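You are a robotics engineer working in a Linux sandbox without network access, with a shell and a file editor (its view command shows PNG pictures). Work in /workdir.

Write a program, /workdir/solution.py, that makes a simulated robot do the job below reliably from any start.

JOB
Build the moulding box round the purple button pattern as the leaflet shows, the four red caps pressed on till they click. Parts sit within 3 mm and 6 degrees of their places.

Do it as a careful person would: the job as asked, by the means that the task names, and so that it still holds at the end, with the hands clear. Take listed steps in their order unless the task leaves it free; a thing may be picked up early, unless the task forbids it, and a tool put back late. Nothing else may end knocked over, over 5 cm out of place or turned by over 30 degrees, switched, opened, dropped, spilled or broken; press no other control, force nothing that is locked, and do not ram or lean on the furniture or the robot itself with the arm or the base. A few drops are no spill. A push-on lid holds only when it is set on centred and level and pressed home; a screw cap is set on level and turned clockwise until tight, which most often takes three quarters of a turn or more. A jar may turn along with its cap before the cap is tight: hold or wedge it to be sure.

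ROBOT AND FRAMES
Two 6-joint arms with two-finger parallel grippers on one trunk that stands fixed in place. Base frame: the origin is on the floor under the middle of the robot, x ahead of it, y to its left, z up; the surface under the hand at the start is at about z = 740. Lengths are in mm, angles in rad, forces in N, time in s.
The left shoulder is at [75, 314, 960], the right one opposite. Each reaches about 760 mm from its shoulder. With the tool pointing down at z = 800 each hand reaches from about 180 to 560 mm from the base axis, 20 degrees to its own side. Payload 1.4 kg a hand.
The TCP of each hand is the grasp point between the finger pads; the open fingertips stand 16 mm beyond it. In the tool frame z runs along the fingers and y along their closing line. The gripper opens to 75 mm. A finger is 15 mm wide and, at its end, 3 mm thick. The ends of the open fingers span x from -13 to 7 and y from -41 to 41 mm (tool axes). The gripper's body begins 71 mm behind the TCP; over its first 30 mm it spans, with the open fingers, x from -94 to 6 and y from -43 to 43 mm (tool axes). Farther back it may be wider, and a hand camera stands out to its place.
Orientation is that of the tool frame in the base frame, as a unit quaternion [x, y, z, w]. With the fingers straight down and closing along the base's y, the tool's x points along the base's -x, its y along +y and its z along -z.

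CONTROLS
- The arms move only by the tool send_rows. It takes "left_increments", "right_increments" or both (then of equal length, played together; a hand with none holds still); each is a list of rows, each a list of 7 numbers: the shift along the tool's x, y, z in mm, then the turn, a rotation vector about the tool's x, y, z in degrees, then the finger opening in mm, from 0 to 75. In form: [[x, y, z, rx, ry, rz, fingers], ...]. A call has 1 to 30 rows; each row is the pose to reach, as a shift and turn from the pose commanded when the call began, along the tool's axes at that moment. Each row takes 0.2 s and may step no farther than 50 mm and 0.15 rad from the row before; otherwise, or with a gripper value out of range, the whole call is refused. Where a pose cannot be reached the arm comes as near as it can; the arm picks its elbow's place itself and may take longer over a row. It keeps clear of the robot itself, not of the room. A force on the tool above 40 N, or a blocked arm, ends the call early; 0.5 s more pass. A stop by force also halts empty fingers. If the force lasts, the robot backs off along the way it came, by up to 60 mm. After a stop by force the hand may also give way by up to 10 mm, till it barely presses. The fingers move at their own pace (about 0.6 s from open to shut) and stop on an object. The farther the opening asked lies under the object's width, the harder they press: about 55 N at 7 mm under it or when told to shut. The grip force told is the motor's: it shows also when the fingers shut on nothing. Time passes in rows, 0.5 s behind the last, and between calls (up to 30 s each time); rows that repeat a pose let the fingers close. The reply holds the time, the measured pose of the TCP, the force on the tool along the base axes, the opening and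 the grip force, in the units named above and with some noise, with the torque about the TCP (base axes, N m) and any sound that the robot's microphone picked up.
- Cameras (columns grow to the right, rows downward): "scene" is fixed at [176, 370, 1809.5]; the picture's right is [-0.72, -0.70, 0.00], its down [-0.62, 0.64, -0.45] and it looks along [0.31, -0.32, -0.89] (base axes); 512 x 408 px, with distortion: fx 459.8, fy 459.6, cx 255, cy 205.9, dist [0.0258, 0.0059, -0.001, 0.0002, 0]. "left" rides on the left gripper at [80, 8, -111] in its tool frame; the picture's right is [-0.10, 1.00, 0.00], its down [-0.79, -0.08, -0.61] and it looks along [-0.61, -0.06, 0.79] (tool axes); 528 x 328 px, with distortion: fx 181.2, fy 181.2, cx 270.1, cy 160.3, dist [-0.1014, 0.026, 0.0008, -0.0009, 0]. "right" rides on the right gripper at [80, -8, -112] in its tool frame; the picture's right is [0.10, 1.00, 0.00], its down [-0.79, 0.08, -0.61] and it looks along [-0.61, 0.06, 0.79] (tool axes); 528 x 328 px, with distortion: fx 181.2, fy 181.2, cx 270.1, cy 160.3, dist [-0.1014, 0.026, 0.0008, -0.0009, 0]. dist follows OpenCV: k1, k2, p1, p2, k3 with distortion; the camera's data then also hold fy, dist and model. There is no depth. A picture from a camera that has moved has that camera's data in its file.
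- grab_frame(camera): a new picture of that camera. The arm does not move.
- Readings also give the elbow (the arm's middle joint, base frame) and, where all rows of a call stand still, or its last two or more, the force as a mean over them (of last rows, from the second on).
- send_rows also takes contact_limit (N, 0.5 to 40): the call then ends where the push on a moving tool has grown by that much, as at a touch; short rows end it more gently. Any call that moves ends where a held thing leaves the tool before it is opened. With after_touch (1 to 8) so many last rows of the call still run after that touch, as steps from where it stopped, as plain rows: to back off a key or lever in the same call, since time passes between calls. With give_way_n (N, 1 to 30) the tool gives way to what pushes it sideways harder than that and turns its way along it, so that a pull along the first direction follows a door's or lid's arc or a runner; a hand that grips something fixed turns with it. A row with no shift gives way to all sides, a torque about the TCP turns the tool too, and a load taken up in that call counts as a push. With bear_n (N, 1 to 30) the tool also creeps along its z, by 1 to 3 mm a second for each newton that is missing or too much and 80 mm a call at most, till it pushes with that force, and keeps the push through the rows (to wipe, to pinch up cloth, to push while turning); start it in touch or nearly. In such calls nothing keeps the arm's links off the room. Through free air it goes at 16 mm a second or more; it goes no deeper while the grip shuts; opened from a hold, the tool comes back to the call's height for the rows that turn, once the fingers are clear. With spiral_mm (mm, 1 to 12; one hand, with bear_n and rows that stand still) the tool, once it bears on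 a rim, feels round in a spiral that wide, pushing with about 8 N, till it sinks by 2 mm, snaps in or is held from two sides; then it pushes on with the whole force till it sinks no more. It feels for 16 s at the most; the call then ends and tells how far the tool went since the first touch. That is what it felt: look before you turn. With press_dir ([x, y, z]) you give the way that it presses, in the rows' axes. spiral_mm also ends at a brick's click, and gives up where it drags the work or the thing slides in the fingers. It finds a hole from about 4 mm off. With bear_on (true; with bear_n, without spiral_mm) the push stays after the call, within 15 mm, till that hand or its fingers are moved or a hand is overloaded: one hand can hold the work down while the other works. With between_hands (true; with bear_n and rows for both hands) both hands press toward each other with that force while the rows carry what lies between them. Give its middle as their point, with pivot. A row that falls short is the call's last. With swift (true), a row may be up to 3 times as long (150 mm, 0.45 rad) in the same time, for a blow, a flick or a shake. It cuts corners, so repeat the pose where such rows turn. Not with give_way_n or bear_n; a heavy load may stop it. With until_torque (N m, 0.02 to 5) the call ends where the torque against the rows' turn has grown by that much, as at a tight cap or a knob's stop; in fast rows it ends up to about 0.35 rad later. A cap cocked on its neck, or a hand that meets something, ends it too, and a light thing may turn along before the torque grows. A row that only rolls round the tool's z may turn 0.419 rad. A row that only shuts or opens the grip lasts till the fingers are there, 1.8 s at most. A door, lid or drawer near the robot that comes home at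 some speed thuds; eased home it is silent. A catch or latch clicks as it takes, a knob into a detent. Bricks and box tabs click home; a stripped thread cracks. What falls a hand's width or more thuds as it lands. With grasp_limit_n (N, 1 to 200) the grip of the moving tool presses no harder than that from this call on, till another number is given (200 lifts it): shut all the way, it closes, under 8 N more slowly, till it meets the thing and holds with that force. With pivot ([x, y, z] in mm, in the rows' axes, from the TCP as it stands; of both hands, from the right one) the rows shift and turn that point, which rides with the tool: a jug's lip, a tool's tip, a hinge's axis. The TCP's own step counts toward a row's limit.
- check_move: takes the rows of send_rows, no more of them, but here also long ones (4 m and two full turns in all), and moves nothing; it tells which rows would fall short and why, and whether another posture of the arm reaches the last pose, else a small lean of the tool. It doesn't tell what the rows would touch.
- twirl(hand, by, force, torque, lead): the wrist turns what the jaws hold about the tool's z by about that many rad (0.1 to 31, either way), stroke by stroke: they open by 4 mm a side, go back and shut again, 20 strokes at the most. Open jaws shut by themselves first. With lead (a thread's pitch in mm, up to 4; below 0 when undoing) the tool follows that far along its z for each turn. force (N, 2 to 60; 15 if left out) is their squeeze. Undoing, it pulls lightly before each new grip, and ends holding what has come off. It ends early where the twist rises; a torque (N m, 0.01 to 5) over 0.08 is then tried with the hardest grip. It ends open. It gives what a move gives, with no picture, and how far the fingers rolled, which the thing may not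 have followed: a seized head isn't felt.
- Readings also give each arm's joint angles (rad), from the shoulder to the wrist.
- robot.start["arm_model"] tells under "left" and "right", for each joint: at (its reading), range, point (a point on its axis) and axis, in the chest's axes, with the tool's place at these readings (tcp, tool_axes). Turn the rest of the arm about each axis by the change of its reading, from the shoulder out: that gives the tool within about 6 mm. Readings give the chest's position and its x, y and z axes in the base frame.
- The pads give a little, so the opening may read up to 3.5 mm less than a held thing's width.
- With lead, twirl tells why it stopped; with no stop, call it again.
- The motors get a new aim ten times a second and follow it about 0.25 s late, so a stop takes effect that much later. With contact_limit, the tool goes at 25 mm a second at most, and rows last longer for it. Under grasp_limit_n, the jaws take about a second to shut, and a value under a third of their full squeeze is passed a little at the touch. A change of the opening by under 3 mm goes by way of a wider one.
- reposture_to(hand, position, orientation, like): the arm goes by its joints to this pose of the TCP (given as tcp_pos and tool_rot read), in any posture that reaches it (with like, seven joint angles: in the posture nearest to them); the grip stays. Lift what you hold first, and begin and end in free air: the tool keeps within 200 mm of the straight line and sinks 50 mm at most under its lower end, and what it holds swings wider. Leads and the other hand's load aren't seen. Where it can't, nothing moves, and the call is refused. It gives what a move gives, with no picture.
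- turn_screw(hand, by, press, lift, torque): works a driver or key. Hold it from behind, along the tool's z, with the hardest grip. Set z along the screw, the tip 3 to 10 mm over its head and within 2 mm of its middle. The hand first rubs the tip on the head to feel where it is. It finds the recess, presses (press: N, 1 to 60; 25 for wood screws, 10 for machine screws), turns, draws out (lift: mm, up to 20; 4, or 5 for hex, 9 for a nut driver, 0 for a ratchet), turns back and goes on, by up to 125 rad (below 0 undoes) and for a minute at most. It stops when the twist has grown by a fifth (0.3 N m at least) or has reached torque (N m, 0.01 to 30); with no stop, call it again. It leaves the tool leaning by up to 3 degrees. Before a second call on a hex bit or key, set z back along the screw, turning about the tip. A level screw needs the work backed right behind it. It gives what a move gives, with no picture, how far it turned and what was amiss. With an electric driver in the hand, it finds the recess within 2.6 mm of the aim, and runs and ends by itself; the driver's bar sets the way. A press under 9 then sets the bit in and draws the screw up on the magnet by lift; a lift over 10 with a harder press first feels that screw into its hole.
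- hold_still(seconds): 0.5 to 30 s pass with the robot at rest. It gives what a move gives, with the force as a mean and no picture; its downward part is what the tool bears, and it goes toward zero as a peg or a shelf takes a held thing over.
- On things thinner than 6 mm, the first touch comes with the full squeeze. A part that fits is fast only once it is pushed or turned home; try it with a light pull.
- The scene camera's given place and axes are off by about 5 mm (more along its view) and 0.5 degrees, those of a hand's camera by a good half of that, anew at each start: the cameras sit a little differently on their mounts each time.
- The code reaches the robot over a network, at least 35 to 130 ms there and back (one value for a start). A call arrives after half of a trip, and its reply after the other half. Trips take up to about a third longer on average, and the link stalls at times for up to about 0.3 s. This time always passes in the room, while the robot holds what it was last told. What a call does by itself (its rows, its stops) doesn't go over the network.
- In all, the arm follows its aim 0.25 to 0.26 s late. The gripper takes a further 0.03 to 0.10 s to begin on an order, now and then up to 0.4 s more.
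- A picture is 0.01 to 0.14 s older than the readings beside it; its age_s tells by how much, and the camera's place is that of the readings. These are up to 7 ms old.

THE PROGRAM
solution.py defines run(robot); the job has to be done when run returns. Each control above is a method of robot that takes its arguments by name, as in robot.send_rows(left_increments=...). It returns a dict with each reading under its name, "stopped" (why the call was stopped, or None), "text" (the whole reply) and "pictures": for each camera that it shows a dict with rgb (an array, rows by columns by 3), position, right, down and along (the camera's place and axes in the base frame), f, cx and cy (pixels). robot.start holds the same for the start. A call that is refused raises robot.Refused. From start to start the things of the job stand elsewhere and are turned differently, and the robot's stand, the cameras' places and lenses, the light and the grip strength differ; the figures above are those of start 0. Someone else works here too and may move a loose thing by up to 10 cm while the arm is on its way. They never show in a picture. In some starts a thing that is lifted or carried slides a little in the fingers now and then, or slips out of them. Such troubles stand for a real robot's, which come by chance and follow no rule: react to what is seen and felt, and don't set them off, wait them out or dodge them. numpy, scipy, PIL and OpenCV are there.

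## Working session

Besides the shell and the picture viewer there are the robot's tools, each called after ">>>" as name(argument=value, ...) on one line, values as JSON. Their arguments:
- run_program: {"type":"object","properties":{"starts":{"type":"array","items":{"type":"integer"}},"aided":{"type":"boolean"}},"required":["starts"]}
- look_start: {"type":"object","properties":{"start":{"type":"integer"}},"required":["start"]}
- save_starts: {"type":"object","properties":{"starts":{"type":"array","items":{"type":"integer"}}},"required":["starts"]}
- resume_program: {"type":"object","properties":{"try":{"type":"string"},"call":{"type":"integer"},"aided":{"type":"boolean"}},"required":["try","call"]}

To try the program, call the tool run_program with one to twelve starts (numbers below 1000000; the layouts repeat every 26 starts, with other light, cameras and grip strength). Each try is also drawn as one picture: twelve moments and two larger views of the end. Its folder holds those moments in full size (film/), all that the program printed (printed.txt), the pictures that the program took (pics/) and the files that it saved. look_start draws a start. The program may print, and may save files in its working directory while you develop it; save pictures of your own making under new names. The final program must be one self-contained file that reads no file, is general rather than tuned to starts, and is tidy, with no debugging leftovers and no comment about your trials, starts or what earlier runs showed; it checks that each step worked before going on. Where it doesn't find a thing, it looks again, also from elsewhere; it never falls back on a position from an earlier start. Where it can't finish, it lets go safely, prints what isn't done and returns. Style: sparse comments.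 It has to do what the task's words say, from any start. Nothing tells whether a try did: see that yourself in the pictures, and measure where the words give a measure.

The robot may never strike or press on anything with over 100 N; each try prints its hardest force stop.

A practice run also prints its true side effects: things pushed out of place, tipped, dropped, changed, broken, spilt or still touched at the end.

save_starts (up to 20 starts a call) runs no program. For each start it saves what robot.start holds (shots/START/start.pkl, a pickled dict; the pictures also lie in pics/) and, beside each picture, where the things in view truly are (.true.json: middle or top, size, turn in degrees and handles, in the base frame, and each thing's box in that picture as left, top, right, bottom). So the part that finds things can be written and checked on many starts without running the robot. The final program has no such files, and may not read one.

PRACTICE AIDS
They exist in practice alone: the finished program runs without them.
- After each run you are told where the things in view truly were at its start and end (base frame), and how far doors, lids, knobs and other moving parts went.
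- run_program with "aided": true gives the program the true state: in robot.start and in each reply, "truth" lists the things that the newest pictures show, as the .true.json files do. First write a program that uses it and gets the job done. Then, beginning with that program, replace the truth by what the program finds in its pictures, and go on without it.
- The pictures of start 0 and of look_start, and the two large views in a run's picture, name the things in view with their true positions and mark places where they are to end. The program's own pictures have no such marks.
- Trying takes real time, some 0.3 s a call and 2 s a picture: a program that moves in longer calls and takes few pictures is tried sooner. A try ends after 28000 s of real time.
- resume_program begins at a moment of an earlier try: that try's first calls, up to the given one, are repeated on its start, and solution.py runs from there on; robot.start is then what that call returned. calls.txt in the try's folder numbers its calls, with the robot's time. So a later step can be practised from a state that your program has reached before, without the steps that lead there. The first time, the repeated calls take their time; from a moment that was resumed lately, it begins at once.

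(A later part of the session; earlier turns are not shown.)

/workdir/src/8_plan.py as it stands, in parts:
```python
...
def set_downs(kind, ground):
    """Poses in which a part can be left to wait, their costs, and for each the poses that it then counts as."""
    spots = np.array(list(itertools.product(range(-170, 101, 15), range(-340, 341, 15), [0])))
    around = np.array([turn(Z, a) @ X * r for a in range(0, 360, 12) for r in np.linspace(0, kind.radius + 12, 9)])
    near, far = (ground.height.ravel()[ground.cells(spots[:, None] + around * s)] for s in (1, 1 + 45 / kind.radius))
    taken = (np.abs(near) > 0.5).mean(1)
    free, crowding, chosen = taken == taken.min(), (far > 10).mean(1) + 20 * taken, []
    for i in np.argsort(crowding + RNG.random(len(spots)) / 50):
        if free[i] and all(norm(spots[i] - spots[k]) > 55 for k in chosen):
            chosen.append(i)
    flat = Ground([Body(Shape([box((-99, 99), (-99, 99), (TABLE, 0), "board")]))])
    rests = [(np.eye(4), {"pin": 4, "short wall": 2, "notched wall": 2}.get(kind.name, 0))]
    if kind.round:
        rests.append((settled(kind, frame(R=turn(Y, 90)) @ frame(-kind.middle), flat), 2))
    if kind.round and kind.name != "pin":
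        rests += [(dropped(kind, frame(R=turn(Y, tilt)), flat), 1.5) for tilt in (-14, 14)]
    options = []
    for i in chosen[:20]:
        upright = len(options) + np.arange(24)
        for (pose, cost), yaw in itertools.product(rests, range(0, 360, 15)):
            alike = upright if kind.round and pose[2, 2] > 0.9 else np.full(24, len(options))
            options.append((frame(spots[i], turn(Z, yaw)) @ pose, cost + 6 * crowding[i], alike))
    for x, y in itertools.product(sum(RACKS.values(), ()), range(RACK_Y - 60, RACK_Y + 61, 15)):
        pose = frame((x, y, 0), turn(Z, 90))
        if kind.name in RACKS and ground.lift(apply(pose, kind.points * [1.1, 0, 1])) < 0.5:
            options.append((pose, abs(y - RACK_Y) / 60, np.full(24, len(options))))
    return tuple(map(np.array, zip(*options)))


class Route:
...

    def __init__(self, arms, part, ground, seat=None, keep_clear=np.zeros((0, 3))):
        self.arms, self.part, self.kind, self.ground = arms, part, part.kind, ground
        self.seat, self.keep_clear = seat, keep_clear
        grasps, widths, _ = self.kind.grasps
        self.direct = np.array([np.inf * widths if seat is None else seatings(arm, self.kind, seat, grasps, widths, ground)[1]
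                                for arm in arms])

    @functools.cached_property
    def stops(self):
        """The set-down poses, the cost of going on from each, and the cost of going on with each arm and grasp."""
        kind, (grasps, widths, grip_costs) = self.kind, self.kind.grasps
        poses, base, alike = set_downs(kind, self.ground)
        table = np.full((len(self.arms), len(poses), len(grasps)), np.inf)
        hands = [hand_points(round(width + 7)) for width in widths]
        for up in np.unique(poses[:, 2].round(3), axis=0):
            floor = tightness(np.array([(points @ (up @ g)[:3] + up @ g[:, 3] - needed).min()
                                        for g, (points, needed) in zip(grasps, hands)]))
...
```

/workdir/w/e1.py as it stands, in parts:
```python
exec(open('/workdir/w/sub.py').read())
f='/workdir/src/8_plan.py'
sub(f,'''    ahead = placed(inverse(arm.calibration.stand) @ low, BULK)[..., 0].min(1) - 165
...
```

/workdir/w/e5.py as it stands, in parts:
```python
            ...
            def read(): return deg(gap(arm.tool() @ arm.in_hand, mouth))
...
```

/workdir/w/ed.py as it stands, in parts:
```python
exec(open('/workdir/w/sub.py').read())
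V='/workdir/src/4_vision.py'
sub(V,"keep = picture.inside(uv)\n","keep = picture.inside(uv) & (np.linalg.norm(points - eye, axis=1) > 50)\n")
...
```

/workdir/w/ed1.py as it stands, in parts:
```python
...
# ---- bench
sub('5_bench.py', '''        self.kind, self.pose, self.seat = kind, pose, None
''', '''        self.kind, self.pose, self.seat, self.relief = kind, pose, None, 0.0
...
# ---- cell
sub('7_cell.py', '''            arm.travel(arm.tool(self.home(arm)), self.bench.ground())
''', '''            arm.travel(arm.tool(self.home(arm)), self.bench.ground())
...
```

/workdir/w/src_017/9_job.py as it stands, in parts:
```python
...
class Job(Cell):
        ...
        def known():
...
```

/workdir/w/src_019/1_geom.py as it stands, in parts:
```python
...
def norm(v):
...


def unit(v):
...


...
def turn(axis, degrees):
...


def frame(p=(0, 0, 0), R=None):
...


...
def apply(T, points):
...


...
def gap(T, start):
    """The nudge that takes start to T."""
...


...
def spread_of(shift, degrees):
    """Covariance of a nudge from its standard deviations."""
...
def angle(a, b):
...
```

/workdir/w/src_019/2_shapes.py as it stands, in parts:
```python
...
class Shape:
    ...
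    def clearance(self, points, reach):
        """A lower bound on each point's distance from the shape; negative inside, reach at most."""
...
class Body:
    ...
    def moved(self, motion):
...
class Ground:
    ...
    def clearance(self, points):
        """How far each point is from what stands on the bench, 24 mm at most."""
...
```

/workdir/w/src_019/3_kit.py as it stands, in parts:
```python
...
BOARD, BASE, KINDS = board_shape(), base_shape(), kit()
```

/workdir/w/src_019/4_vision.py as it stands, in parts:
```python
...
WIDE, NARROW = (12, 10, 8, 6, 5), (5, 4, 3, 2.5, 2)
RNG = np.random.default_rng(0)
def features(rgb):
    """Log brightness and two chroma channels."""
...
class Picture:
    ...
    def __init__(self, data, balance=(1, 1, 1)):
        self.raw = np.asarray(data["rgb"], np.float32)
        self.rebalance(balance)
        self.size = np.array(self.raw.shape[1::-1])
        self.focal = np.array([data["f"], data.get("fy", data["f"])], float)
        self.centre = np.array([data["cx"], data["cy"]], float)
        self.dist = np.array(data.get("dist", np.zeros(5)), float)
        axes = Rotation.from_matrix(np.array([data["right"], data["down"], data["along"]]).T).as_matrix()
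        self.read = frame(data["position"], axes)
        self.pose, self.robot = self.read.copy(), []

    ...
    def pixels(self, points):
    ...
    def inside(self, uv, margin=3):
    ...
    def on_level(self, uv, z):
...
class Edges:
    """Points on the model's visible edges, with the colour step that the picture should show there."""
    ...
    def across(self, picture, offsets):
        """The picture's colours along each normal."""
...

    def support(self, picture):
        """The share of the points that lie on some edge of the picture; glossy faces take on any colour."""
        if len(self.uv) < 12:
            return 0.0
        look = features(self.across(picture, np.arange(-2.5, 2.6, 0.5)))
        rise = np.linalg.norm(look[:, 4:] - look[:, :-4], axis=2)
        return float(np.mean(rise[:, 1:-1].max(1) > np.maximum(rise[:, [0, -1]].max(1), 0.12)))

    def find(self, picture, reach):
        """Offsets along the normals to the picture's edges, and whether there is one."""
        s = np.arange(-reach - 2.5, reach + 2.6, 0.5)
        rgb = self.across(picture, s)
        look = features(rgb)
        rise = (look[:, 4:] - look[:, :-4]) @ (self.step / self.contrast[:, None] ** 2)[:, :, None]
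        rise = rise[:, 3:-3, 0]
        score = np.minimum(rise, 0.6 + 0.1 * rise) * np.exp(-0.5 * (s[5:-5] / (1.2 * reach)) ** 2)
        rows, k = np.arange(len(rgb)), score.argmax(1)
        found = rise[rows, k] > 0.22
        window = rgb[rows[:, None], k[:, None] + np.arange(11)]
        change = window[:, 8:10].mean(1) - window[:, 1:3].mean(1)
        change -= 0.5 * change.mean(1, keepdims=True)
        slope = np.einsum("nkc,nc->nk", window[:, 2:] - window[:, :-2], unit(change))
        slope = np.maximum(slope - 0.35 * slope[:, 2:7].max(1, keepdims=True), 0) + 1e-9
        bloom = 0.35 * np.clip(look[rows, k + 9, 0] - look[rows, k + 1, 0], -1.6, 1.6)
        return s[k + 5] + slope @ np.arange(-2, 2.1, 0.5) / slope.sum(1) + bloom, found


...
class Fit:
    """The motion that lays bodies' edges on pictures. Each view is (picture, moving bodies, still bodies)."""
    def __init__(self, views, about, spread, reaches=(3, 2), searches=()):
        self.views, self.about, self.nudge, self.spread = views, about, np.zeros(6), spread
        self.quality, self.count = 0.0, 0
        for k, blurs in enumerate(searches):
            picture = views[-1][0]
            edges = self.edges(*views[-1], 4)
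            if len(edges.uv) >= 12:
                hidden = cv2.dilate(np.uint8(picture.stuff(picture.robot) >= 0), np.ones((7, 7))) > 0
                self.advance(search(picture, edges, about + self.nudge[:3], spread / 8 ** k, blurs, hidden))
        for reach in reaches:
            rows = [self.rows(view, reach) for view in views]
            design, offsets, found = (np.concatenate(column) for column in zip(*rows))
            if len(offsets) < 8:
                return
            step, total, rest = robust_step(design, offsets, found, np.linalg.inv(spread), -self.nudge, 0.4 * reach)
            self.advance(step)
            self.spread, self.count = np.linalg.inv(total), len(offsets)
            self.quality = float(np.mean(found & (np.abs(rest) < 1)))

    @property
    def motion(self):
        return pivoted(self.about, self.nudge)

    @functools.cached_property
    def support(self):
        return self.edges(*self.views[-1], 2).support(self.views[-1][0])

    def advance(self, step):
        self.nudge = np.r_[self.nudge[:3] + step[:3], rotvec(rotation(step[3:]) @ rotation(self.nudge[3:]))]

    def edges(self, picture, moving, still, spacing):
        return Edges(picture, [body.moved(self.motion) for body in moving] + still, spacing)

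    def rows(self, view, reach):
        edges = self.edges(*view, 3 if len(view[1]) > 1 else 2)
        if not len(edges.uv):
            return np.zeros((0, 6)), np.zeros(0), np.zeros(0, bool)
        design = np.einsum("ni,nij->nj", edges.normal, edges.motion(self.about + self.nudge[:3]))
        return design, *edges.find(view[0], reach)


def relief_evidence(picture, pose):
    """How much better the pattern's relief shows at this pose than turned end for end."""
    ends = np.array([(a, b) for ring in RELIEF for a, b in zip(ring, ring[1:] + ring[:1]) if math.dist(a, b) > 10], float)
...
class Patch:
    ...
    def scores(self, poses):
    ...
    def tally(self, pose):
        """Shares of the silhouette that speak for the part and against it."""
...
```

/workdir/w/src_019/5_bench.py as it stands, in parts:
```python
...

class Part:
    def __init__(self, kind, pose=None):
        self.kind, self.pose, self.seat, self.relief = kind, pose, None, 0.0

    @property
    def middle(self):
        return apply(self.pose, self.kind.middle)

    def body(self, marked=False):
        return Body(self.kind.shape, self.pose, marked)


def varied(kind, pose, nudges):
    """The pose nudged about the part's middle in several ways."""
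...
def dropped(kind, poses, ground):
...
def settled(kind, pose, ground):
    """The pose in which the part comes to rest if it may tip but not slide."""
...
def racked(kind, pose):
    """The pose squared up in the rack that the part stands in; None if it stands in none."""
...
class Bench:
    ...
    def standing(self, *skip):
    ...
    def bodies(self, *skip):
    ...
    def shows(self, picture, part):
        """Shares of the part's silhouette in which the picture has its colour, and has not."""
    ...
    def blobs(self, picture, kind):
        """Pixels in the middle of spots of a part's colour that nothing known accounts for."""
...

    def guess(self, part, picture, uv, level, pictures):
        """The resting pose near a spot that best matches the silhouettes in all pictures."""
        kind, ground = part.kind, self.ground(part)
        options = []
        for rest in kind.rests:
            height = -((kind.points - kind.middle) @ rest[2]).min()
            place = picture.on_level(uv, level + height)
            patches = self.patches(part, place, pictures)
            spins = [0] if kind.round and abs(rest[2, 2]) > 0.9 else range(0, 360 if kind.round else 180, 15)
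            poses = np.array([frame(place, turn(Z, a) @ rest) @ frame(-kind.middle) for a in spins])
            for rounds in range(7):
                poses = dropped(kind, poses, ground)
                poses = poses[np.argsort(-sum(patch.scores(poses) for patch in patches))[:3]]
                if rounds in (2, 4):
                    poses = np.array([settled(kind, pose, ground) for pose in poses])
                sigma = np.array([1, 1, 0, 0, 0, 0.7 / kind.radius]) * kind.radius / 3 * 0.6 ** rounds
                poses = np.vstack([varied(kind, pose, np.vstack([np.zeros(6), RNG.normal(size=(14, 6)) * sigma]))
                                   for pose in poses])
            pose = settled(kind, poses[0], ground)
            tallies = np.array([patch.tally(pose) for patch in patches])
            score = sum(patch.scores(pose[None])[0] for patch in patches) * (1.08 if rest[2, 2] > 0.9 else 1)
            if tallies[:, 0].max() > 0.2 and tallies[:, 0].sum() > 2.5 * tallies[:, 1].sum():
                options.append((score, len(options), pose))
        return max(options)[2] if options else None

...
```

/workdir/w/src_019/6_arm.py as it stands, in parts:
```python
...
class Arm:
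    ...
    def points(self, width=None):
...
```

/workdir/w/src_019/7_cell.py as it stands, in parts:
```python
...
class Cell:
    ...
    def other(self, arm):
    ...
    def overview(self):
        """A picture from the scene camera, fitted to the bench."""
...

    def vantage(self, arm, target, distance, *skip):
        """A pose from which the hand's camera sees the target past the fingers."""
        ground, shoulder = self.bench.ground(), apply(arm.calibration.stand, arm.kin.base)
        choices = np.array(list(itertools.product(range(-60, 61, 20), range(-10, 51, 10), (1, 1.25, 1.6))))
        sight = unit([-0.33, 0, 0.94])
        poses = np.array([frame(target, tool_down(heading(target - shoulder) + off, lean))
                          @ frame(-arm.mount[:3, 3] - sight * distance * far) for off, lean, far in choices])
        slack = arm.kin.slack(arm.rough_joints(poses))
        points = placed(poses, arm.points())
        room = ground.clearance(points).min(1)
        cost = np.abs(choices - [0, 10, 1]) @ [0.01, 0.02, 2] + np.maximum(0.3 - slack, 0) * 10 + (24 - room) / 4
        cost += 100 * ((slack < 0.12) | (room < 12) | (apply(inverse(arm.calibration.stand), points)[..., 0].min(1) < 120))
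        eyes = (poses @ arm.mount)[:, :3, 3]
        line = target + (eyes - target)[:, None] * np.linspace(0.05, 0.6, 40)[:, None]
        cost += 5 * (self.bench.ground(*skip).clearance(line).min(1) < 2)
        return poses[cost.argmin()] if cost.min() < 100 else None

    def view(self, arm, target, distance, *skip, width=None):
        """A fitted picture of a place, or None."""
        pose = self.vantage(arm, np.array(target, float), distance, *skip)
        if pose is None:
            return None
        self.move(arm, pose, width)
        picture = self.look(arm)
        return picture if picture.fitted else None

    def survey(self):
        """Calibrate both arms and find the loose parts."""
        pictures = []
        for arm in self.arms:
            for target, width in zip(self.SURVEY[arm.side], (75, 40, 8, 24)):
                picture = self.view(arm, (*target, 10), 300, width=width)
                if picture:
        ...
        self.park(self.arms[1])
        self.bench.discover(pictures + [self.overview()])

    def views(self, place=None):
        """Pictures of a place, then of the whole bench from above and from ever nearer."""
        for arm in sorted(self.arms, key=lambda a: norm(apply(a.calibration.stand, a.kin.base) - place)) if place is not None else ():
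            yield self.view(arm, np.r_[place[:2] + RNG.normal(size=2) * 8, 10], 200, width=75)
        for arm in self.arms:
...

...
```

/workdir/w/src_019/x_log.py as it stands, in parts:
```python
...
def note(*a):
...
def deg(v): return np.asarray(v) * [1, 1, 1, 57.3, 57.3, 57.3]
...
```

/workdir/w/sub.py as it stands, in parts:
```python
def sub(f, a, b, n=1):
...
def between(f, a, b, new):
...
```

```bash
cd /workdir; cat src/9_job.py; cat w/build.sh w/final.sh w/sub.py w/dev.py w/p1.py
```

```text
# ---------------------------------------------------------------- the job

STEPS = ([("pattern", frame((0, 0, POCKET), turn(Z, -90)))]
         + [("cone", frame((x, y, PLATE))) for x, y in PEGS]
         + [("notched wall", frame((x, 0, PLATE), turn(Z, 90))) for x in (52, -52)]
         + [("short wall", frame((0, y, PLATE))) for y in (-68, 68)]
         + [("cap", frame((x, y, POST))) for x, y in POSTS]
         + [("bridge", frame((0, 0, PLATE + NOTCH - 4.6))), ("pin", frame((0, 0, POCKET + 16)))])
# Where to feel for a seat, in mm along and across the camera's line of sight.
PECKS = [(0, 0), (0, 0.8), (0, -0.8), (1.5, 0), (-1.5, 0), (0, 1.7), (0, -1.7), (3, 0), (-3, 0)]


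def tolerances(shift, degrees):
    return np.r_[np.ones(3) * shift, np.ones(3) * np.radians(degrees)]


def squeezed(kind, in_hand, grasp):
    """The part's pose in the tool's frame once the jaws have centred and aligned it."""
    axis = unit(in_hand[1, :3] * [1, 1, 0]) if kind.round else grasp[:3, 1]
    centre = apply(in_hand @ grasp, PINCH)
    return pivoted(centre, np.r_[0, -centre[1], 0, rotvec(swing(in_hand[:3, :3] @ axis, Y))]) @ in_hand


def misfit(kind, pose, seat):
    """How far a part is from its seat: sideways and upward in mm, and in degrees."""
    offset = apply(pose, kind.middle) - apply(seat, kind.middle)
    turned = min(norm(gap(pose, seat @ spin)[3:]) for spin in kind.spins)
    return np.array([norm(offset[:2]), offset[2], angle(pose[:3, 2], Z) if kind.round else math.degrees(turned)])


def apart(a, b, points):
    """How far the points lie from each other at most under two poses."""
    return np.linalg.norm(apply(a, points) - apply(b, points), axis=1).max()


class Job(Cell):
    def roomy(self, arm, tool, width, ground, extras):
        """The widest of these openings at which the fingers have room."""
        openings = [min(width + extra, 75) for extra in extras]
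        return next((w for w in openings if room_cost(arm, tool[None], w, ground)[0] < 1), openings[-1])

    def gauge(self, arm, picture):
        """Measure how the held part sits between the jaws, and whether it has slid in them."""
        kind, tool, R = arm.held.kind, picture.tool, twice(picture.tool[:3, :3])
        body, firm = Body(kind.shape, tool @ arm.anchor, True), 0.4 if kind.round else 0.8
        view = (picture, [body], self.bench.bodies() + picture.robot[:1])

        def fit(shift, degrees, *searches):
            spread = spread_of((shift, 0.25, shift), (firm, degrees, firm))
            return Fit([view], apply(tool, PINCH), R @ spread @ R.T, (3, 2, 2), searches)

        best = fit(0.7, 0.6)
        note('gauge', best.quality, best.support, best.count, deg(best.nudge))  #dbg
        if best.support < 0.85:
            slid = max(fit(4, 6, NARROW), fit(10, 15, WIDE, NARROW), key=lambda f: f.support)
            note('  wide', slid.quality, slid.support, slid.count, deg(slid.nudge))  #dbg
            if slid.support > max(best.support + 0.13, 0.65) and slid.quality > 0.55:
                note('SLID', deg(slid.nudge))  #dbg
                best, arm.anchor = slid, inverse(tool) @ slid.motion @ body.pose
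        if best.quality > 0.55:
            arm.in_hand = inverse(tool) @ best.motion @ body.pose
        keep(picture, arm, self.bench)  #dbg

    def fetch(self, route):
        """Take the route's part. The arm that holds it, or None if things have turned out to lie otherwise."""
        part, kind, bench = route.part, route.kind, self.bench
        cost, arm, planned, index = route.first_grasp()
        grasp, width, expected = kind.grasps[0][index], kind.grasps[1][index], part.pose
        twisted = not kind.round and abs((inverse(expected) @ planned)[:3, 1] @ np.cross(grasp[:3, 1], Z)) > 0.25
        opening = 75 if twisted else self.roomy(arm, planned, width, route.ground, (18, 14, 10, 7))
        tips = apply(planned, hand_points(round(opening))[0])[:, 2].min()
        rise = max(apply(expected, kind.points)[:, 2].max() - tips + 14, 20)
        note('FETCH', kind.name, arm.side, cost, part.middle, 'lean', angle(planned[:3, 2], -Z), 'opening', opening, 'rise', rise)  #dbg
        if not self.move(arm, shifted(planned, rise * Z), opening):
            arm.barred.append((planned, 8))
            return None
        pictures = [self.look(arm)]
        bench.review(pictures[0])
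        if part.pose is None or not bench.locate(part, pictures):
            arm.barred.append((planned, 3))
            part.pose = None
            bench.discover(pictures)
            return None

        def aim():
            return part.pose @ inverse(expected) @ planned if apart(part.pose, expected, kind.points) < 6 else None

        tool, tolerance, off = aim(), tolerances(1.5, 2.5), np.inf
        if tool is None:
            return None
        arm.settle(shifted(tool, rise * Z), PINCH, tolerances((2.5, 2.5, 6), 4), tries=2)
        for _ in range(3 * arm.lower(tool, pace=8)):
            arm.settle(tool, PINCH, tolerance, tries=6)
            tool = aim() if bench.locate(part, pictures + [self.look(arm)], 1.5) else None
            off = np.inf if tool is None else np.abs(arm.errors(tool, PINCH, tolerance)[0]).max()
            if off < 1.3 or tool is None:
                break
        if off < 2.5:
            arm.rest(0)
            arm.send([arm.command])
        note('shut', off, arm.opening, width)  #dbg
        if not width - 4.5 < arm.opening < width + 1.5:
            arm.barred.append((planned, 4))
            arm.rest(opening)
            arm.follow(arm.column(arm.tool(), rise))
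            return None
        arm.held, arm.held_width = part, width
        arm.in_hand = squeezed(kind, inverse(arm.tool()) @ part.pose, grasp)
        bench.parts.remove(part)
        picture = self.look(arm, touching=True)
        arm.in_hand = arm.anchor = squeezed(kind, inverse(picture.tool) @ part.pose, grasp)
        self.gauge(arm, picture)
        arm.follow(arm.column(arm.tool(), 30))
        self.gauge(arm, self.look(arm))
        return arm

    def align(self, arm, goal, above, tolerance):
        """Hover with the held part where the shoulder will bring it to a pose."""
        for _ in range(5):
            self.gauge(arm, self.look(arm, True))
            tool, foot = goal @ inverse(arm.in_hand), arm.in_hand[:3, 3]
            error = arm.errors(tool, foot, tolerance, above)[0]
            note('ALIGN', deg(error * tolerance))  #dbg
            if np.abs(error).max() < 1.3:
                break
            arm.settle(tool, foot, tolerance, above)

    def feel(self, arm, mouth):
        """How far the held part is off a pose, sideways and below it, while it may be touching."""
        arm.rest()
        picture = self.look(arm, True, True)
        self.gauge(arm, picture)
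        off = gap(picture.tool @ arm.in_hand, mouth)
        note('FEEL', deg(off), 'read', gap(arm.tool() @ arm.in_hand, mouth)[:3])  #dbg
        return norm(off[:2]), -off[2]

    def press_on(self, arm, mouth):
        """Press a cap till it clicks. Without a click, a light pull tells whether it is fast."""
        for force in range(8, 25, 4):
            if not arm.snapped:
                arm.press(arm.in_hand[:3, 3], [force - 3, force])
        arm.rest()
        if not arm.snapped:
            arm.follow(arm.column(arm.tool(), 9), gently=True)
        return arm.snapped or self.feel(arm, mouth)[1] > 4

    def sink(self, arm, goal):
        """Let a part that has entered its seat down as far as the goal."""
        arm.lower(goal @ inverse(arm.in_hand), 3)
        for _ in range(3):
            if self.feel(arm, goal)[1] > -2:
                break
            arm.wiggle(arm.in_hand[:3, 3], 8)

    def insert(self, arm, goal, depth):
        """Let the held part into an opening that begins so far above the goal. False if it didn't go in."""
        kind, mouth, planned = arm.held.kind, shifted(goal, depth * Z), arm.in_hand
        tolerance = tolerances((0.35, 0.35, 4.5), (2.5, 2.5, 20) if kind.round else (1.5, 1.5, 0.3))
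        along = unit((goal @ inverse(planned) @ arm.mount - goal)[:3, 3] * [1, 1, 0])
        arm.snapped = False
        for a, b in PECKS:
            if apart(inverse(arm.in_hand), inverse(planned), BULK) > 14:
                return False
            aim = shifted(mouth, a * along + b * np.cross(Z, along))
            arm.lower(shifted(aim, 7 * Z) @ inverse(arm.in_hand))
            self.align(arm, aim, 7, tolerance)
            foot = arm.in_hand[:3, 3]
            arm.plunge(foot, apply(arm.tool(), foot)[2] - mouth[2, 3] + min(depth, 7) + 1)
            note('PECK', a, b, 'read', gap(arm.tool() @ arm.in_hand, mouth)[:3])  #dbg
            if mouth[2, 3] - apply(arm.tool(), foot)[2] < min(depth - 0.5, 5.5):
                arm.wiggle(foot, 6)
            aside, sunk = self.feel(arm, mouth)
            if arm.snapped or aside < 3.5 and sunk > min(depth - 1.5, 3.8):
                if depth > 8:
                    self.sink(arm, goal)
                if kind.name != "cap" or self.press_on(arm, mouth):
                    return True
            arm.follow(arm.column(arm.tool(), 15 + max(sunk, 0)), gently=True)
        arm.barred.append((goal @ inverse(planned), 12))
        return False

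    def set_down(self, arm, goal):
        self.align(arm, shifted(goal, 10 * Z), 4, tolerances((1, 1, 4), (1.5, 1.5, 5)))
        arm.lower(goal @ inverse(arm.in_hand), 2)

    def let_go(self, arm):
        part, tool = arm.held, arm.tool()
        opening = self.roomy(arm, tool, arm.held_width, self.bench.ground(), (14, 10, 7, 5))
        part.pose, arm.held = tool @ arm.in_hand, None
        self.bench.parts.append(part)
        arm.rest(opening)
        arm.follow(arm.column(arm.tool(), 40), gently=True)

    def deliver(self, arm, route):
        """Bring the held part to its seat, or to where it is to wait."""
        part, kind = route.part, route.kind
        for attempt in itertools.count():
            if attempt == 4:
                route = Route(self.arms, part, route.ground)
            plan = route.release(arm, inverse(arm.in_hand), arm.held_width)
            tool, final = plan or (part.pose @ inverse(arm.in_hand), False)
            goal = tool @ arm.in_hand
            rim = route.seat[2, 3] + kind.entry if final else -np.inf if racked(kind, goal) is None else RAIL
            depth = max(rim - apply(goal, kind.points)[:, 2].min(), 0)
            note('DELIVER', final, goal[:3, 3], 'tilt', angle(goal[:3, 2], Z), 'lean', angle(tool[:3, 2], -Z), 'depth', depth)  #dbg
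            planned = arm.in_hand
            if not self.move(arm, shifted(tool, (depth + 18) * Z)):
                arm.barred.append((tool, 8))
            self.gauge(arm, self.look(arm, final))
            if attempt < 6 and apart(inverse(arm.in_hand), inverse(planned), BULK) > 14:
                continue
            if depth == 0 or attempt > 6:
                self.set_down(arm, goal)
                break
            if self.insert(arm, goal, depth):
                break
        self.let_go(arm)
        if final:
            self.check(arm, part, route.seat, goal)
        else:
            part.pose = settled(kind, part.pose, self.bench.ground(part))
            self.bench.locate(part, [self.look(arm)])

    def check(self, arm, part, seat, goal):
        """Count the part as seated if the hand's camera shows it so."""
        kind, bench = part.kind, self.bench
        nominal = min((seat @ spin for spin in kind.spins), key=lambda T: norm(gap(T, goal)[3:]))
        pictures = [self.look(arm, True)]
        for second in (False, True):
            part.pose = nominal
            fit = bench.measure(part, pictures, spread_of((1, 1, 3), 3), (NARROW,))
            bench.read_relief(part, pictures[-1])
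            off = misfit(kind, part.pose, seat)
            note('CHECK', kind.name, fit.quality, fit.support, fit.count, off, deg(fit.nudge))  #dbg
            good = (np.abs(off) < (2.3, 2.0, 5 if kind.round else 3.5)).all()
            if good and fit.quality > 0.55 and fit.support > 0.5 or arm.snapped and kind.name == "cap":
                part.seat, part.pose = seat, part.pose if good else nominal
                return
            if not second:
                pictures += filter(None, [self.view(arm, apply(seat, kind.middle), 200, part)])
        pro, con = bench.shows(pictures[-1], part)
        note('UNSEATED', pro, con)  #dbg
        if fit.quality < 0.55 and pro < con:
            part.pose = None
            bench.discover(pictures)

    def loose(self, name):
        """The loose parts of a kind, looked for afresh if none is known."""
        parts = [part for part in self.bench.parts if part.kind.name == name and part.seat is None]
        if any(part.pose is None for part in self.bench.parts):
            self.bench.discover([self.overview()])
        if all(part.pose is None for part in parts):
            self.search(parts[0])
        if all(part.pose is None for part in parts):
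            raise Trouble(f"no loose {name} was found")
        return [part for part in parts if part.pose is not None]

    def recover(self):
        """Find the part that has slipped out of the fingers."""
        for arm in self.arms:
            if arm.held:
                part, place, arm.held = Part(arm.held.kind), apply(arm.tool(), PINCH), None
                note('DROPPED', part.kind.name, place)  #dbg
                self.bench.parts.append(part)
                arm.follow(arm.column(arm.tool(), 40))
                self.search(part, place)

    def filled(self, seat):
        return any(part.seat is seat for part in self.bench.parts)

    def fill(self, name, seat):
        for arm in self.arms:
            arm.barred.clear()
        for _ in range(14):
            parts = self.loose(name)
            route = next_route(self.arms, self.bench, parts, seat)
            for part in parts if route is None else ():
                note('NO ROUTE', part.middle)  #dbg
                place, part.pose = part.middle, None
                self.search(part, place)
            try:
                arm = route and self.fetch(route)
                if arm:
                    self.deliver(arm, route)
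            except Dropped:
                self.recover()
            if self.filled(seat):
                return
        raise Trouble(f"the {name} would not go into its place")

    def inspect(self):
        """Look at the finished box from both sides; what shows out of its place no longer counts as seated."""
        pictures = list(filter(None, [self.view(arm, (0, 0, 45), 230, width=75) for arm in self.arms]))
        for part in self.bench.standing() if pictures else ():
            fit = self.bench.measure(part, pictures, spread_of((1, 1, 1.5), 2))
            off = misfit(part.kind, part.pose, part.seat)
            pro, con = sum(self.bench.shows(picture, part) for picture in pictures)
            note('INSPECT', part.kind.name, fit.quality, fit.count, off, pro, con)  #dbg
            if fit.quality > 0.6 and fit.count > 30 and (np.abs(off) > (3, 3, 6)).any() or con > 0.6 and con > 3 * pro:
                part.seat = None

    def build(self):
        self.orient()
        self.survey()
        for name, seat in STEPS:
            note('=====', name); checkpoint(self)  #dbg
            self.fill(name, seat)
        self.inspect()

    def leave(self):
        """Put down what is still held, and take both hands out of the way."""
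        for arm in self.arms:
            if arm.held:
                try:
                    self.deliver(arm, Route(self.arms, arm.held, self.bench.ground()))
                except Dropped:
                    arm.held = None
        for arm in self.arms if self.scene_pose is not None else ():
            self.park(arm)


@logged  #dbg
def run(robot):
    job = Job(robot)
    for stage in (job.build, job.leave):
        try:
            stage()
        except Exception as error:
            note(traceback.format_exc())  #dbg
            print("Stopped:", error)
    missing = [name for name, seat in STEPS if not job.filled(seat)]
    print("Not done: " + ", ".join(missing) if missing else "The moulding box is built.")
cat src/[1-8]_*.py src/x_log.py src/9_job.py $1 > solution.py; python3 -m py_compile solution.py && wc -l solution.py
cat src/[1-9]_*.py | grep -v '#dbg$' > solution.py; python3 -m py_compile solution.py && wc -l solution.py
def sub(f, a, b, n=1):
    f='/workdir/src/'+f if '/' not in f else f
    s=open(f).read(); assert s.count(a)>=1, (f,a); open(f,'w').write(s.replace(a,b,n))
def between(f, a, b, new):
    f='/workdir/src/'+f if '/' not in f else f
    s=open(f).read(); i=s.index(a); j=s.index(b,i) if b else len(s); open(f,'w').write(s[:i]+new+s[j:])
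import pickle, sys, time, glob, json, os
sys.path.insert(0,'/workdir/w')
for f in sorted(glob.glob('/workdir/src/[1-9x]*_*.py'), key=lambda f: f.replace('x_log', '8x')):
    if '/ex' not in f: exec(compile(open(f).read(),f,'exec'))
np.set_printoptions(precision=2,suppress=True,linewidth=200)
def shots(run):
    L=pickle.load(open(f'/workdir/runs/{run}/log.pkl','rb')); out=[]
    K={h:Kinematics(L[0]['arm_model'][h],L[0]['chest position']) for h in SIDES}
    mount={h:inverse(K[h].pose(K[h].joints_of(L[0],h)))@Picture(L[0]['pictures'][h]).read for h in SIDES}
    for r in L:
        if 'time_s' in r: last=r
        for c,d in r['pictures'].items():
            p=Picture(d); p.cam=c; p.reply=last; p.tag=r['tag']; p.truth=r.get('truth'); p.data=d
            if c!='scene': p.width=last[c+'_width']; p.mount=mount[c]; p.kin=K[c]; p.q=K[c].joints_of(last,c); p.qc=r.get('qc',{}).get(c)
            out.append(p)
    return out
def overlay(p,bodies,s=3,at=None,half=60,gamma=0.8,flip=True):
    E=Edges(p,bodies,2); off,ok=E.find(p,2)
    im=cv2.resize((255*(np.clip(p.raw,0,255)/255)**gamma).astype(np.uint8)[:,:,::-1],None,fx=s,fy=s,interpolation=cv2.INTER_CUBIC)
    for i,(u,t) in enumerate(zip(E.uv,E.tangent)):
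        c=(0,255,0) if ok[i] and abs(off[i])<0.7 else (0,0,255)
        a,b=((u+0.5+k*0.5*t)*s-0.5 for k in (-1,1))
        cv2.line(im,tuple(int(v*16) for v in a),tuple(int(v*16) for v in b),c,1,cv2.LINE_AA,4)
    if at is not None: im=cv2.getRectSubPix(im,(2*half*s,2*half*s),tuple(float(round(v)) for v in p.pixels(np.array(at,float))*s))
    return im[::-1,::-1].copy() if flip and p.size[0]>520 else im
from mont import mont
LAY=pickle.load(open('/workdir/w/layouts.pkl','rb'))
def origin_of(th): return np.array(min([t['centre'] for t in th if 'notched' in t['name']]))-[30,245,24]
def kind_of(name):
    n=name.split()
    return KINDS.get(n[-1]) or (KINDS[n[0]+' wall'] if n[-1]=='wall' else None)
def true_parts(i):
    th=LAY[i%26]; b=origin_of(th); out=[]
    for t in th:
        k=kind_of(t['name'])
        if k is None: continue
        c=np.array(t['centre'])-b; R=turn(Z,t['yaw']+(90 if k.name=='bridge' else 0)); h=k.shape.corners[:,2].max()/2
        if t['tilt']>50: R=turn(Z,40*i)@turn(X,90)
        elif t['tilt']>10: R=turn(X if abs(c[1])>360 else -Y,t['tilt'])
        p=Part(k,frame(c,R)@frame((0,0,-h))); p.tilt=t['tilt']; out.append(p)
    return b,out
class Run:
    def __init__(self,name):
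        self.log,self.kept=pickle.load(open(f'/workdir/runs/{name}/log.pkl','rb')); self.name=name
        self.first=0
        for f in glob.glob(f'/workdir/runs/{name}/first_*'): self.first=int(f.split('_')[-1])
    def pic(self,n):
        k=self.kept.get(n); r=self.log[n-self.first][2]; d=list(r['pictures'].values())[0]
        if k is None: return Picture(d)
        p=Picture(d,k['balance'] if k['balance'] is not None else (1,1,1)); p.pose=k['pose']; p.k=k; p.truth=r.get('truth')
        if k['side']:
            p.tool=k.get('true_tool',k['tool']); p.robot=[Body(hand_shape(round(2*k['opening'])),p.tool)]
            p.held=k['held'] and Body(KINDS[k['held'][0]].shape,p.tool@k['held'][1],True)
        else: p.held=None
        p.parts=[Body(KINDS[n].shape,T,True) for n,T,s in k['parts'] if T is not None]
        p.names=[n for n,T,s in k['parts'] if T is not None]
        return p
    def view(self,n,s=3,half=70,at=None,over=True,hand=False):
        p=self.pic(n)
        if n not in self.kept: return cv2.resize(np.uint8(p.raw)[:,:,::-1],None,fx=s,fy=s)
        B=[Body(BOARD,marked=True),Body(BASE,marked=True)]+p.parts+[Body(b.shape,b.pose,hand) for b in p.robot]+([p.held] if p.held else [])
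        if at is None and half: at=apply(p.tool,[0,0,22])
        if over: im=overlay(p,B,s,at,half)
        else:
            im=cv2.resize((255*(np.clip(p.raw,0,255)/255)**0.8).astype(np.uint8)[:,:,::-1],None,fx=s,fy=s,interpolation=cv2.INTER_CUBIC)
            if at is not None: im=cv2.getRectSubPix(im,(2*half*s,2*half*s),tuple(float(round(v)) for v in p.pixels(np.array(at,float))*s))
            im=im[::-1,::-1].copy() if p.size[0]>520 else im
        cv2.putText(im,str(n),(4,16),0,0.6,(0,255,255),2); return im
exec(open('/workdir/w/dev.py').read())
class R: pass
def seats():
    q=turn(Z,90)
    return ([('pattern',frame((0,0,POCKET),turn(Z,-90)))]+[('cone',frame((x,y,PLATE))) for x,y in PEGS]
      +[('notched wall',frame((x,0,PLATE),q)) for x in (52,-52)]+[('short wall',frame((0,y,PLATE))) for y in (-68,68)]
      +[('cap',frame((x,y,POST))) for x,y in POSTS]+[('bridge',frame((0,0,PLATE+NOTCH-4.6))),('pin',frame((0,0,POCKET+16)))])
def setup(i):
    r=R(); r.start=pickle.load(open(f'/workdir/shots/{i}/start.pkl','rb'))
    b,ps=true_parts(i); arms=[Arm(r,s) for s in SIDES]
    for a in arms: a.calibration.stand=frame(-b)
    bench=Bench(); bench.parts=ps
    for p in ps:
        if p.tilt>50: p.pose=settled(p.kind,p.pose,bench.ground(p))
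    return b,bench,arms
def desc(arm,T):
    q=arm.rough_joints(T); return f"{arm.side[0]} lean {angle(T[:3,2],-Z):.0f} bend {q[2]-.24:.2f} j4 {q[4]-1.57:.2f} j5 {q[5]:.2f}"
if __name__=='__main__':
  for i in map(int,sys.argv[1:]):
    b,bench,arms=setup(i); print('== layout',i,b); t=time.process_time()
    for name,seat in seats():
        c=[p for p in bench.parts if p.kind.name==name and p.seat is None]
        if not c: continue
        line=f'{name:12s} '; worst=0
        for hop in range(5):
            r=next_route(arms,bench,c,seat)
            if r is None: p=c[0]; line+=f'NO ROUTE at {p.middle} take {[takings(a,p,bench.ground(p))[1].min() for a in arms]} seat {Route(arms,p,bench.ground(p),seat).direct.min(1)}'; worst=99; break
            cost,arm,T,g=r.first_grasp(); p=r.part; worst=max(worst,cost)
            G,W,_=p.kind.grasps; out=r.release(arm,G[g],W[g]); P=T@inverse(G[g])
            line+=f'[{cost:.1f}] {p.kind.name} w{W[g]:.0f} {desc(arm,T)} rock {angle(P[:3,2],p.pose[:3,2]):.0f} tw {0 if p.kind.round else angle(P[:3,0],p.pose[:3,0]):.0f} -> '
            if out is None: line+='NO RELEASE'; worst=99; break
            P=out[0]@inverse(G[g]); line+=desc(arm,out[0])
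            if out[1]: line+=f' up {P[2,3]-seat[2,3]:.0f} tilt {angle(P[:3,2],Z):.0f}'; break
            line+=f' PARK {P[:3,3]} {heading(P[:3,0]):.0f} tilt {angle(P[:3,2],Z):.0f}\n             '; p.pose=settled(p.kind,P,bench.ground(p))
        p.pose=p.seat=seat
        if worst>6 or hop or len(sys.argv)<4: print(line)
    print('cpu',round(time.process_time()-t))
```

```bash
cd /workdir; cat w/t3.py; cat w/t1.py; cat w/s.sh; ls runs | tr '\n' ' '; ls runs/019_start44 | head -40 | tr '\n' ' '; du -sh runs; df -h . | tail -1
```

```text
"""t3.py run:first:last ...: replay gauge over an episode"""
exec(open('/workdir/w/dev.py').read())
class A: pass
def note(*a): print('  ',*[f'{x:.2f}' if isinstance(x, float) else x for x in a])
def keep(*a): pass
for spec in sys.argv[1:]:
    run,a,b=spec.split(':'); r=Run(run); job=Job.__new__(Job); arm=A(); arm.anchor=None; job.bench=Bench()
    for n in [n for n in r.kept if int(a)<=n<=int(b) and r.kept[n]['held']]:
        k=r.kept[n]; p=r.pic(n); job.bench.parts=[Part(KINDS[m],T) for m,T,s in k['parts']]
        if arm.anchor is None: arm.anchor=arm.in_hand=k['held'][1]; arm.held=Part(KINDS[k['held'][0]])
        print(n,end=''); job.gauge(arm,p)
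exec(open('/workdir/w/dev.py').read())
job=restore(sys.argv[1]); bench,arms=job.bench,job.arms; name,seat=STEPS[1]
for part in [p for p in bench.parts if p.kind.name=='cone']:
    print(part.middle, part.pose[:3,2])
    r=Route(arms,part,bench.ground(part),seat); G,W,C=part.kind.grasps
    print('direct finite',np.isfinite(r.direct).sum(1),len(G))
    for k,a in enumerate(arms):
        T,c=takings(a,part,r.ground); f=np.isfinite(c)
        print(a.side,'take',f.sum(),[(round(angle(G[i][:3,2],-Z)),round(float(apply(G[i],PINCH)[2])),round(float(c[i]),1),round(float(r.stops[2][k][i]),1)) for i in np.flatnonzero(f)][:40])
        print('  direct leans',sorted({round(angle(G[i][:3,2],-Z)) for i in np.flatnonzero(np.isfinite(r.direct[k]))}))
    poses,onward,hold=r.stops
    for up in np.unique(poses[:,2,2].round(2)): print('up',up,onward[poses[:,2,2].round(2)==up].min())
grep -E "=====|FETCH|DELIVER|PECK|FEEL|CHECK|TEXT|DROPPED|gone|found|shut|Error|Trouble|SLID|unfitted|UNSEATED|NO ROUTE|INSPECT" runs/$1/trace.txt | cut -c1-150
003_start3 004_start0 005_start0 005_start11 005_start3 006_start0 007_start0 008_start1 008_start7 009_start0 010_start0 011_start0 012_start0 013_start11 013_start2 014_start10 014_start11 014_start2 014_start20 015_start10 015_start11 015_start13 015_start14 015_start16 015_start17 015_start2 015_start20 015_start21 015_start3 015_start5 015_start9 016_start11 017_start10 017_start11 017_start13 017_start14 017_start16 017_start17 017_start2 017_start20 017_start21 017_start3 017_start5 017_start9 018_start12 018_start22 018_start3 019_start26 019_start27 019_start30 019_start32 019_start33 019_start37 019_start41 019_start44 019_start45 019_start48 019_start49 019_start51 calls.txt film film.png log.pkl pics printed.txt solution.py state_0_25.pkl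 state_10_781.pkl state_11_838.pkl state_12_947.pkl state_1_388.pkl state_2_418.pkl state_3_495.pkl state_4_574.pkl state_5_617.pkl state_6_653.pkl state_7_689.pkl state_8_719.pkl state_9_752.pkl trace.txt 4.8G	runs
/dev/vda        252G  6.3G   75G   8% /
```

```bash
cd /workdir; cp -r src w/src_e1; cat > w/e2.py <<'EOF'
exec(open('/workdir/w/sub.py').read())
# vision
sub('4_vision.py', "self.pose, self.robot = self.read.copy(), []", "self.pose, self.robot, self.fitted = self.read.copy(), [], False")
between('4_vision.py', "    def support(self, picture):", "    def find(self", '''    def supported(self, picture):
        """Which points lie on some edge of the picture; glossy faces take on any colour."""
        look = features(self.across(picture, np.arange(-2.5, 2.6, 0.5)))
        rise = np.linalg.norm(look[:, 4:] - look[:, :-4], axis=2)
        return rise[:, 1:-1].max(1) > np.maximum(rise[:, [0, -1]].max(1), 0.12)

''')
sub('4_vision.py', "        self.quality, self.count = 0.0, 0\n", "        self.quality, self.count, self.agreeing = 0.0, 0, [np.zeros(0, bool)] * len(views)\n")
sub('4_vision.py', """            self.spread, self.count = np.linalg.inv(total), len(offsets)
            self.quality = float(np.mean(found & (np.abs(rest) < 1)))
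""", """            agreeing = found & (np.abs(rest) < 1)
            self.spread, self.count, self.quality = np.linalg.inv(total), len(offsets), float(agreeing.mean())
            self.agreeing = np.split(agreeing, np.cumsum([len(row[1]) for row in rows])[:-1])
""")
between('4_vision.py', "    @functools.cached_property\n    def support(self):", "    def advance(self", '''    @property
    def shares(self):
        """For each view, the share of its points that agree with the fit."""
        return [float(points.mean()) if len(points) >= 12 else 0.0 for points in self.agreeing]

    @functools.cached_property
    def outline(self):
        """The edge points in the last view, and which of them lie on some edge of its picture."""
        edges = self.edges(*self.views[-1], 2)
        return edges.uv, edges.supported(self.views[-1][0]) if len(edges.uv) >= 12 else np.zeros(len(edges.uv), bool)

    @property
    def support(self):
        return float(self.outline[1].sum() / max(len(self.outline[1]), 1))

    def refutes(self, other):
        """Whether the picture clearly bears out this fit and not the other, where their outlines differ."""
        (uv, supported), (other_uv, other_supported) = self.outline, other.outline
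        far = np.linalg.norm(uv[:, None] - other_uv, axis=2) > 2.2
        mine, others = supported[far.all(1)], other_supported[far.all(0)]
        note('  refutes', len(mine), mine.mean() if len(mine) else 0., len(others), others.mean() if len(others) else 0.)  #dbg
        return min(len(mine), len(others)) >= 10 and mine.mean() > max(others.mean() + 0.35, 0.6)

''')
# bench
sub('5_bench.py', '''class Part:
    def __init__(self, kind, pose=None):
        self.kind, self.pose, self.seat, self.relief = kind, pose, None, 0.0
''', '''class Part:
    """A part's pose, the pictures that have shown it there, and whether that is enough to grasp it by."""

    def __init__(self, kind, pose=None):
        self.kind, self.seat, self.relief = kind, None, 0.0
        self.put(pose)

    def put(self, pose):
        self.pose, self.sightings, self.sure = pose, [], False
''')
between('5_bench.py', "    def guess(self", None, '''    def guesses(self, part, picture, uv, level, pictures):
        """The resting poses near a spot that match the silhouettes in all pictures, best first."""
        kind, ground = part.kind, self.ground(part)
        options = []
        for rest in kind.rests:
            height = -((kind.points - kind.middle) @ rest[2]).min()
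            place = picture.on_level(uv, level + height)
            patches = self.patches(part, place, pictures)
            if not patches:
                continue
            spins = [0] if kind.round and abs(rest[2, 2]) > 0.9 else range(0, 360 if kind.round else 180, 15)
            poses = np.array([frame(place, turn(Z, a) @ rest) @ frame(-kind.middle) for a in spins])
            for rounds in range(7):
                poses = dropped(kind, poses, ground)
                poses = poses[np.argsort(-sum(patch.scores(poses) for patch in patches))[:3]]
                if rounds in (2, 4):
                    poses = np.array([settled(kind, pose, ground) for pose in poses])
                sigma = np.array([1, 1, 0, 0, 0, 0.7 / kind.radius]) * kind.radius / 3 * 0.6 ** rounds
                poses = np.vstack([varied(kind, pose, np.vstack([np.zeros(6), RNG.normal(size=(14, 6)) * sigma]))
                                   for pose in poses])
            pose = settled(kind, poses[0], ground)
            tallies = np.array([patch.tally(pose) for patch in patches])
            score = sum(patch.scores(pose[None])[0] for patch in patches) * (1.08 if rest[2, 2] > 0.9 else 1)
            if tallies[:, 0].max() > 0.2 and tallies[:, 0].sum() > 2.5 * tallies[:, 1].sum():
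                options.append((score, len(options), pose))
        return [pose for score, _, pose in sorted(options, reverse=True) if score >= 0.7 * max(options)[0]]

    def discover(self, pictures):
        """Look in these pictures for the parts whose places aren't known."""
        found = {}
        for picture, kind in itertools.product(pictures, KINDS.values()):
            missing = [part for part in self.parts if part.kind is kind and part.pose is None]
            for uv, level in self.blobs(picture, kind) if missing else ():
                poses = self.guesses(missing[0], picture, uv, level, pictures)
                if poses:
                    part = missing.pop(0)
                    part.put(poses[0])
                    part.relief, found[part] = 0.0, poses
                    note('found', kind.name, part.middle, angle(poses[0][:3, 2], Z))  #dbg
                    if not missing:
                        break
        for part, poses in found.items():
            self.identify(part, poses, pictures)

    def sighting(self, part, picture):
        """A picture with all else that stands in it."""
        return picture, self.bodies(part) + picture.robot

    def measure(self, part, sightings, spread, searches=()):
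        """Fit the part's edges; its pose is taken over if they agree."""
        fit = Fit([(picture, [part.body(True)], others) for picture, others in sightings], part.middle, spread,
                  (4, 3, 2), searches)
        if fit.quality > 0.5:
            part.pose = fit.motion @ part.pose
        return fit

    def measure_resting(self, part, sightings, doubt, searches=()):
        """Fit a loose part in a pose in which it can rest."""
        rack = racked(part.kind, part.pose)
        if rack is not None:
            part.pose = rack
            return self.measure(part, sightings, spread_of((0.8, 1.5 * doubt, 0.3), (0.3, 1, 0.6)), searches)
        fit = self.measure(part, sightings, spread_of((doubt, doubt, 0.6), (2, 2, 2 * doubt)), searches)
        rest = settled(part.kind, part.pose, self.ground(part))
        if fit.quality > 0.5 and angle(rest[:3, 2], part.pose[:3, 2]) < 5 and abs(rest[2, 3] - part.pose[2, 3]) < 3:
            part.pose, level = rest, np.abs(rest[2, :3]).max() > 0.9999
            fit = self.measure(part, sightings, spread_of((2, 2, 0.15 if level else 0.6), (0.3, 0.3, 3) if level else 2))
        return fit

    def identify(self, part, poses, pictures):
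        """Of some guesses at a part's pose, take the one whose edges show best in the pictures."""
        part.put(poses[0])
        sightings = [self.sighting(part, p) for p in pictures if p.fitted and p.inside(p.pixels(part.middle), -10)]
        sightings = sorted(sightings, key=lambda s: len(Edges(s[0], [part.body(True)] + s[1]).uv))[-3:]
        options = []
        for doubt, searches in ((3, ()), (5, (WIDE, NARROW)), (9, (WIDE, NARROW)))[:3 * len(sightings)]:
            for rank, pose in enumerate(poses):
                part.pose = pose
                fit = self.measure_resting(part, sightings, doubt, searches)
                showing = [s for s, share in zip(sightings, fit.shares) if share > 0.55]
                merit = fit.quality * bool(showing) - 0.04 * rank - 0.01 * doubt + 0.06 * (part.pose[2, 2] > 0.9)
                options.append((merit, len(options), part.pose, showing))
                note('  identify', part.kind.name, doubt, merit, np.array(fit.shares), part.middle, angle(part.pose[:3, 2], Z))  #dbg
            if max(options)[0] > 0.75:
                break
        part.put(poses[0])
        if options and max(options)[0] > 0.55:
            merit, _, part.pose, part.sightings = max(options)
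            part.sure = len(part.sightings) > 1 and merit > 0.65

    def read_relief(self, part, picture):
        """Turn the pattern end for end if its relief says so."""
        if part.kind.name == "pattern" and part.pose[2, 2] > 0.8:
            part.relief += relief_evidence(picture, part.pose)
            note('relief', part.relief)  #dbg
            if part.relief < 0:
                part.pose, part.relief = part.pose @ frame(R=turn(Z, 180)), -part.relief

    def locate(self, part, picture, doubt=5.0):
        """Measure a part anew, with the earlier pictures unless it has shifted since. False if it isn't there."""
        before, sighting, options = part.pose, self.sighting(part, picture), []
        for earlier, searches in [(part.sightings[-2:], ())] + [([], (WIDE, NARROW)[doubt < 3:])] * 3:
            part.pose = before
            share = self.measure_resting(part, earlier + [sighting], doubt, searches).shares[-1]
            options.append((share + 0.15 * (not searches), len(options), part.pose, earlier + [sighting]))
            note('locate', part.kind.name, len(earlier), share, deg(gap(part.pose, before)), part.middle, angle(part.pose[:3, 2], Z))  #dbg
            if max(options)[0] > 0.85:
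                break
        if max(options)[0] > 0.68:
            part.pose, part.sightings = max(options)[2:]
            self.read_relief(part, picture)
            return True
        part.pose = before
        pro, con = self.shows(picture, part)
        note('  colour', pro, con)  #dbg
        return bool(part.sightings) and con < max(0.15, pro / 3)

    def gone(self, part, pictures):
        pro, con = np.mean([self.shows(picture, part) for picture in pictures], axis=0)
        return con > 0.4 and con > 2 * pro

    def review(self, picture):
        """Check the loose parts against a new picture, and look in it for those that have been moved."""
        for part in self.standing():
            if part.seat is None and self.gone(part, [picture]):
                note('gone', part.kind.name, part.middle)  #dbg
                part.put(None)
        self.discover([picture])

    def reconsider(self, part, pictures):
        """Take a part's pose afresh from close pictures of the place where it was."""
        place, level = part.middle, apply(part.pose, part.kind.points)[:, 2].min()
        poses = self.guesses(part, pictures[0], pictures[0].pixels(place), level, pictures)
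        if not self.gone(part, pictures):
            poses.append(part.pose)
        if poses:
            self.identify(part, poses, pictures)
        else:
            part.put(None)
        self.discover(pictures)
''')
# cell
sub('7_cell.py', "def vantage(self, arm, target, distance, *skip):\n        \"\"\"A pose from which the hand's camera sees the target past the fingers.\"\"\"",
    "def vantage(self, arm, target, distance, part, unlike):\n        \"\"\"A pose from which the hand's camera sees the target past the fingers, and not as some earlier pictures did.\"\"\"")
sub('7_cell.py', "        cost += 5 * (self.bench.ground(*skip).clearance(line).min(1) < 2)\n", """        cost += 5 * (self.bench.ground(part).clearance(line).min(1) < 2)
        for picture in unlike:
            cost += 4 * np.maximum(unit(eyes - target) @ unit(picture.pose[:3, 3] - target) - 0.8, 0) / 0.2
""")
sub('7_cell.py', "def view(self, arm, target, distance, *skip, width=None):", "def view(self, arm, target, distance, part=None, width=None, unlike=()):")
sub('7_cell.py', "distance, *skip)\n        if pose is None", "distance, part, unlike)\n        if pose is None")
sub('7_cell.py', """        self.bench.discover(pictures + [self.overview()])
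""", """        walls = self.bench.standing()
        self.bench.discover(pictures + [self.overview()])
        for wall in walls:
            self.bench.identify(wall, [wall.pose], pictures)

    def nearest_first(self, place):
        return sorted(self.arms, key=lambda arm: norm(apply(arm.calibration.stand, arm.kin.base) - place))

    def study(self, part):
        \"\"\"Look closely at a part from two sides, to learn how it lies.\"\"\"
        pictures, distance = [], 150 + part.kind.radius
        note('STUDY', part.kind.name, part.middle)  #dbg
        for arm, farther in itertools.product(self.nearest_first(part.middle), (0, 0, 70)):
            if len(pictures) < 2:
                pictures += filter(None, [self.view(arm, part.middle, distance + farther, part, 75, pictures)])
        if pictures:
            self.bench.reconsider(part, pictures)
        part.sure = part.pose is not None
""")
sub('7_cell.py', "for arm in sorted(self.arms, key=lambda a: norm(apply(a.calibration.stand, a.kin.base) - place)) if place is not None else ():", "for arm in () if place is None else self.nearest_first(place):")
# plan
sub('8_plan.py', "settled(kind, frame(R=turn(Y, 90)) @", "settled(kind, frame(R=turn(Y, -90)) @")
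EOF
python3 w/e2.py; python3 -u w/p1.py 7 | head -5
```

```text
== layout 7 [515.  30. 749.]
pattern      [4.6] pattern w54 r lean 30 bend 0.56 j4 0.50 j5 1.88 rock 0 tw 0 -> r lean 30 bend 0.73 j4 -0.40 j5 -0.95 up 2 tilt 4
cone         [1.7] cone w16 l lean 30 bend 0.95 j4 -0.33 j5 -0.65 rock 0 tw 0 -> l lean 30 bend 0.98 j4 -0.49 j5 -1.17 up 0 tilt 0
cone         NO ROUTE at [-210.05  143.99   -0.58] take [np.float64(4.264780115398765), np.float64(inf)] seat [1.32 0.77]
notched wall [4.2] notched wall w46 l lean 30 bend 1.44 j4 -0.02 j5 -0.03 rock 0 tw 0 -> l lean 30 bend 0.82 j4 0.23 j5 0.41 up 16 tilt 0Traceback (most recent call last):
  File "/workdir/w/p1.py", line 36, in <module>
    if worst>6 or hop or len(sys.argv)<4: print(line)
                                          ~~~~~^^^^^^
BrokenPipeError: [Errno 32] Broken pipe
```

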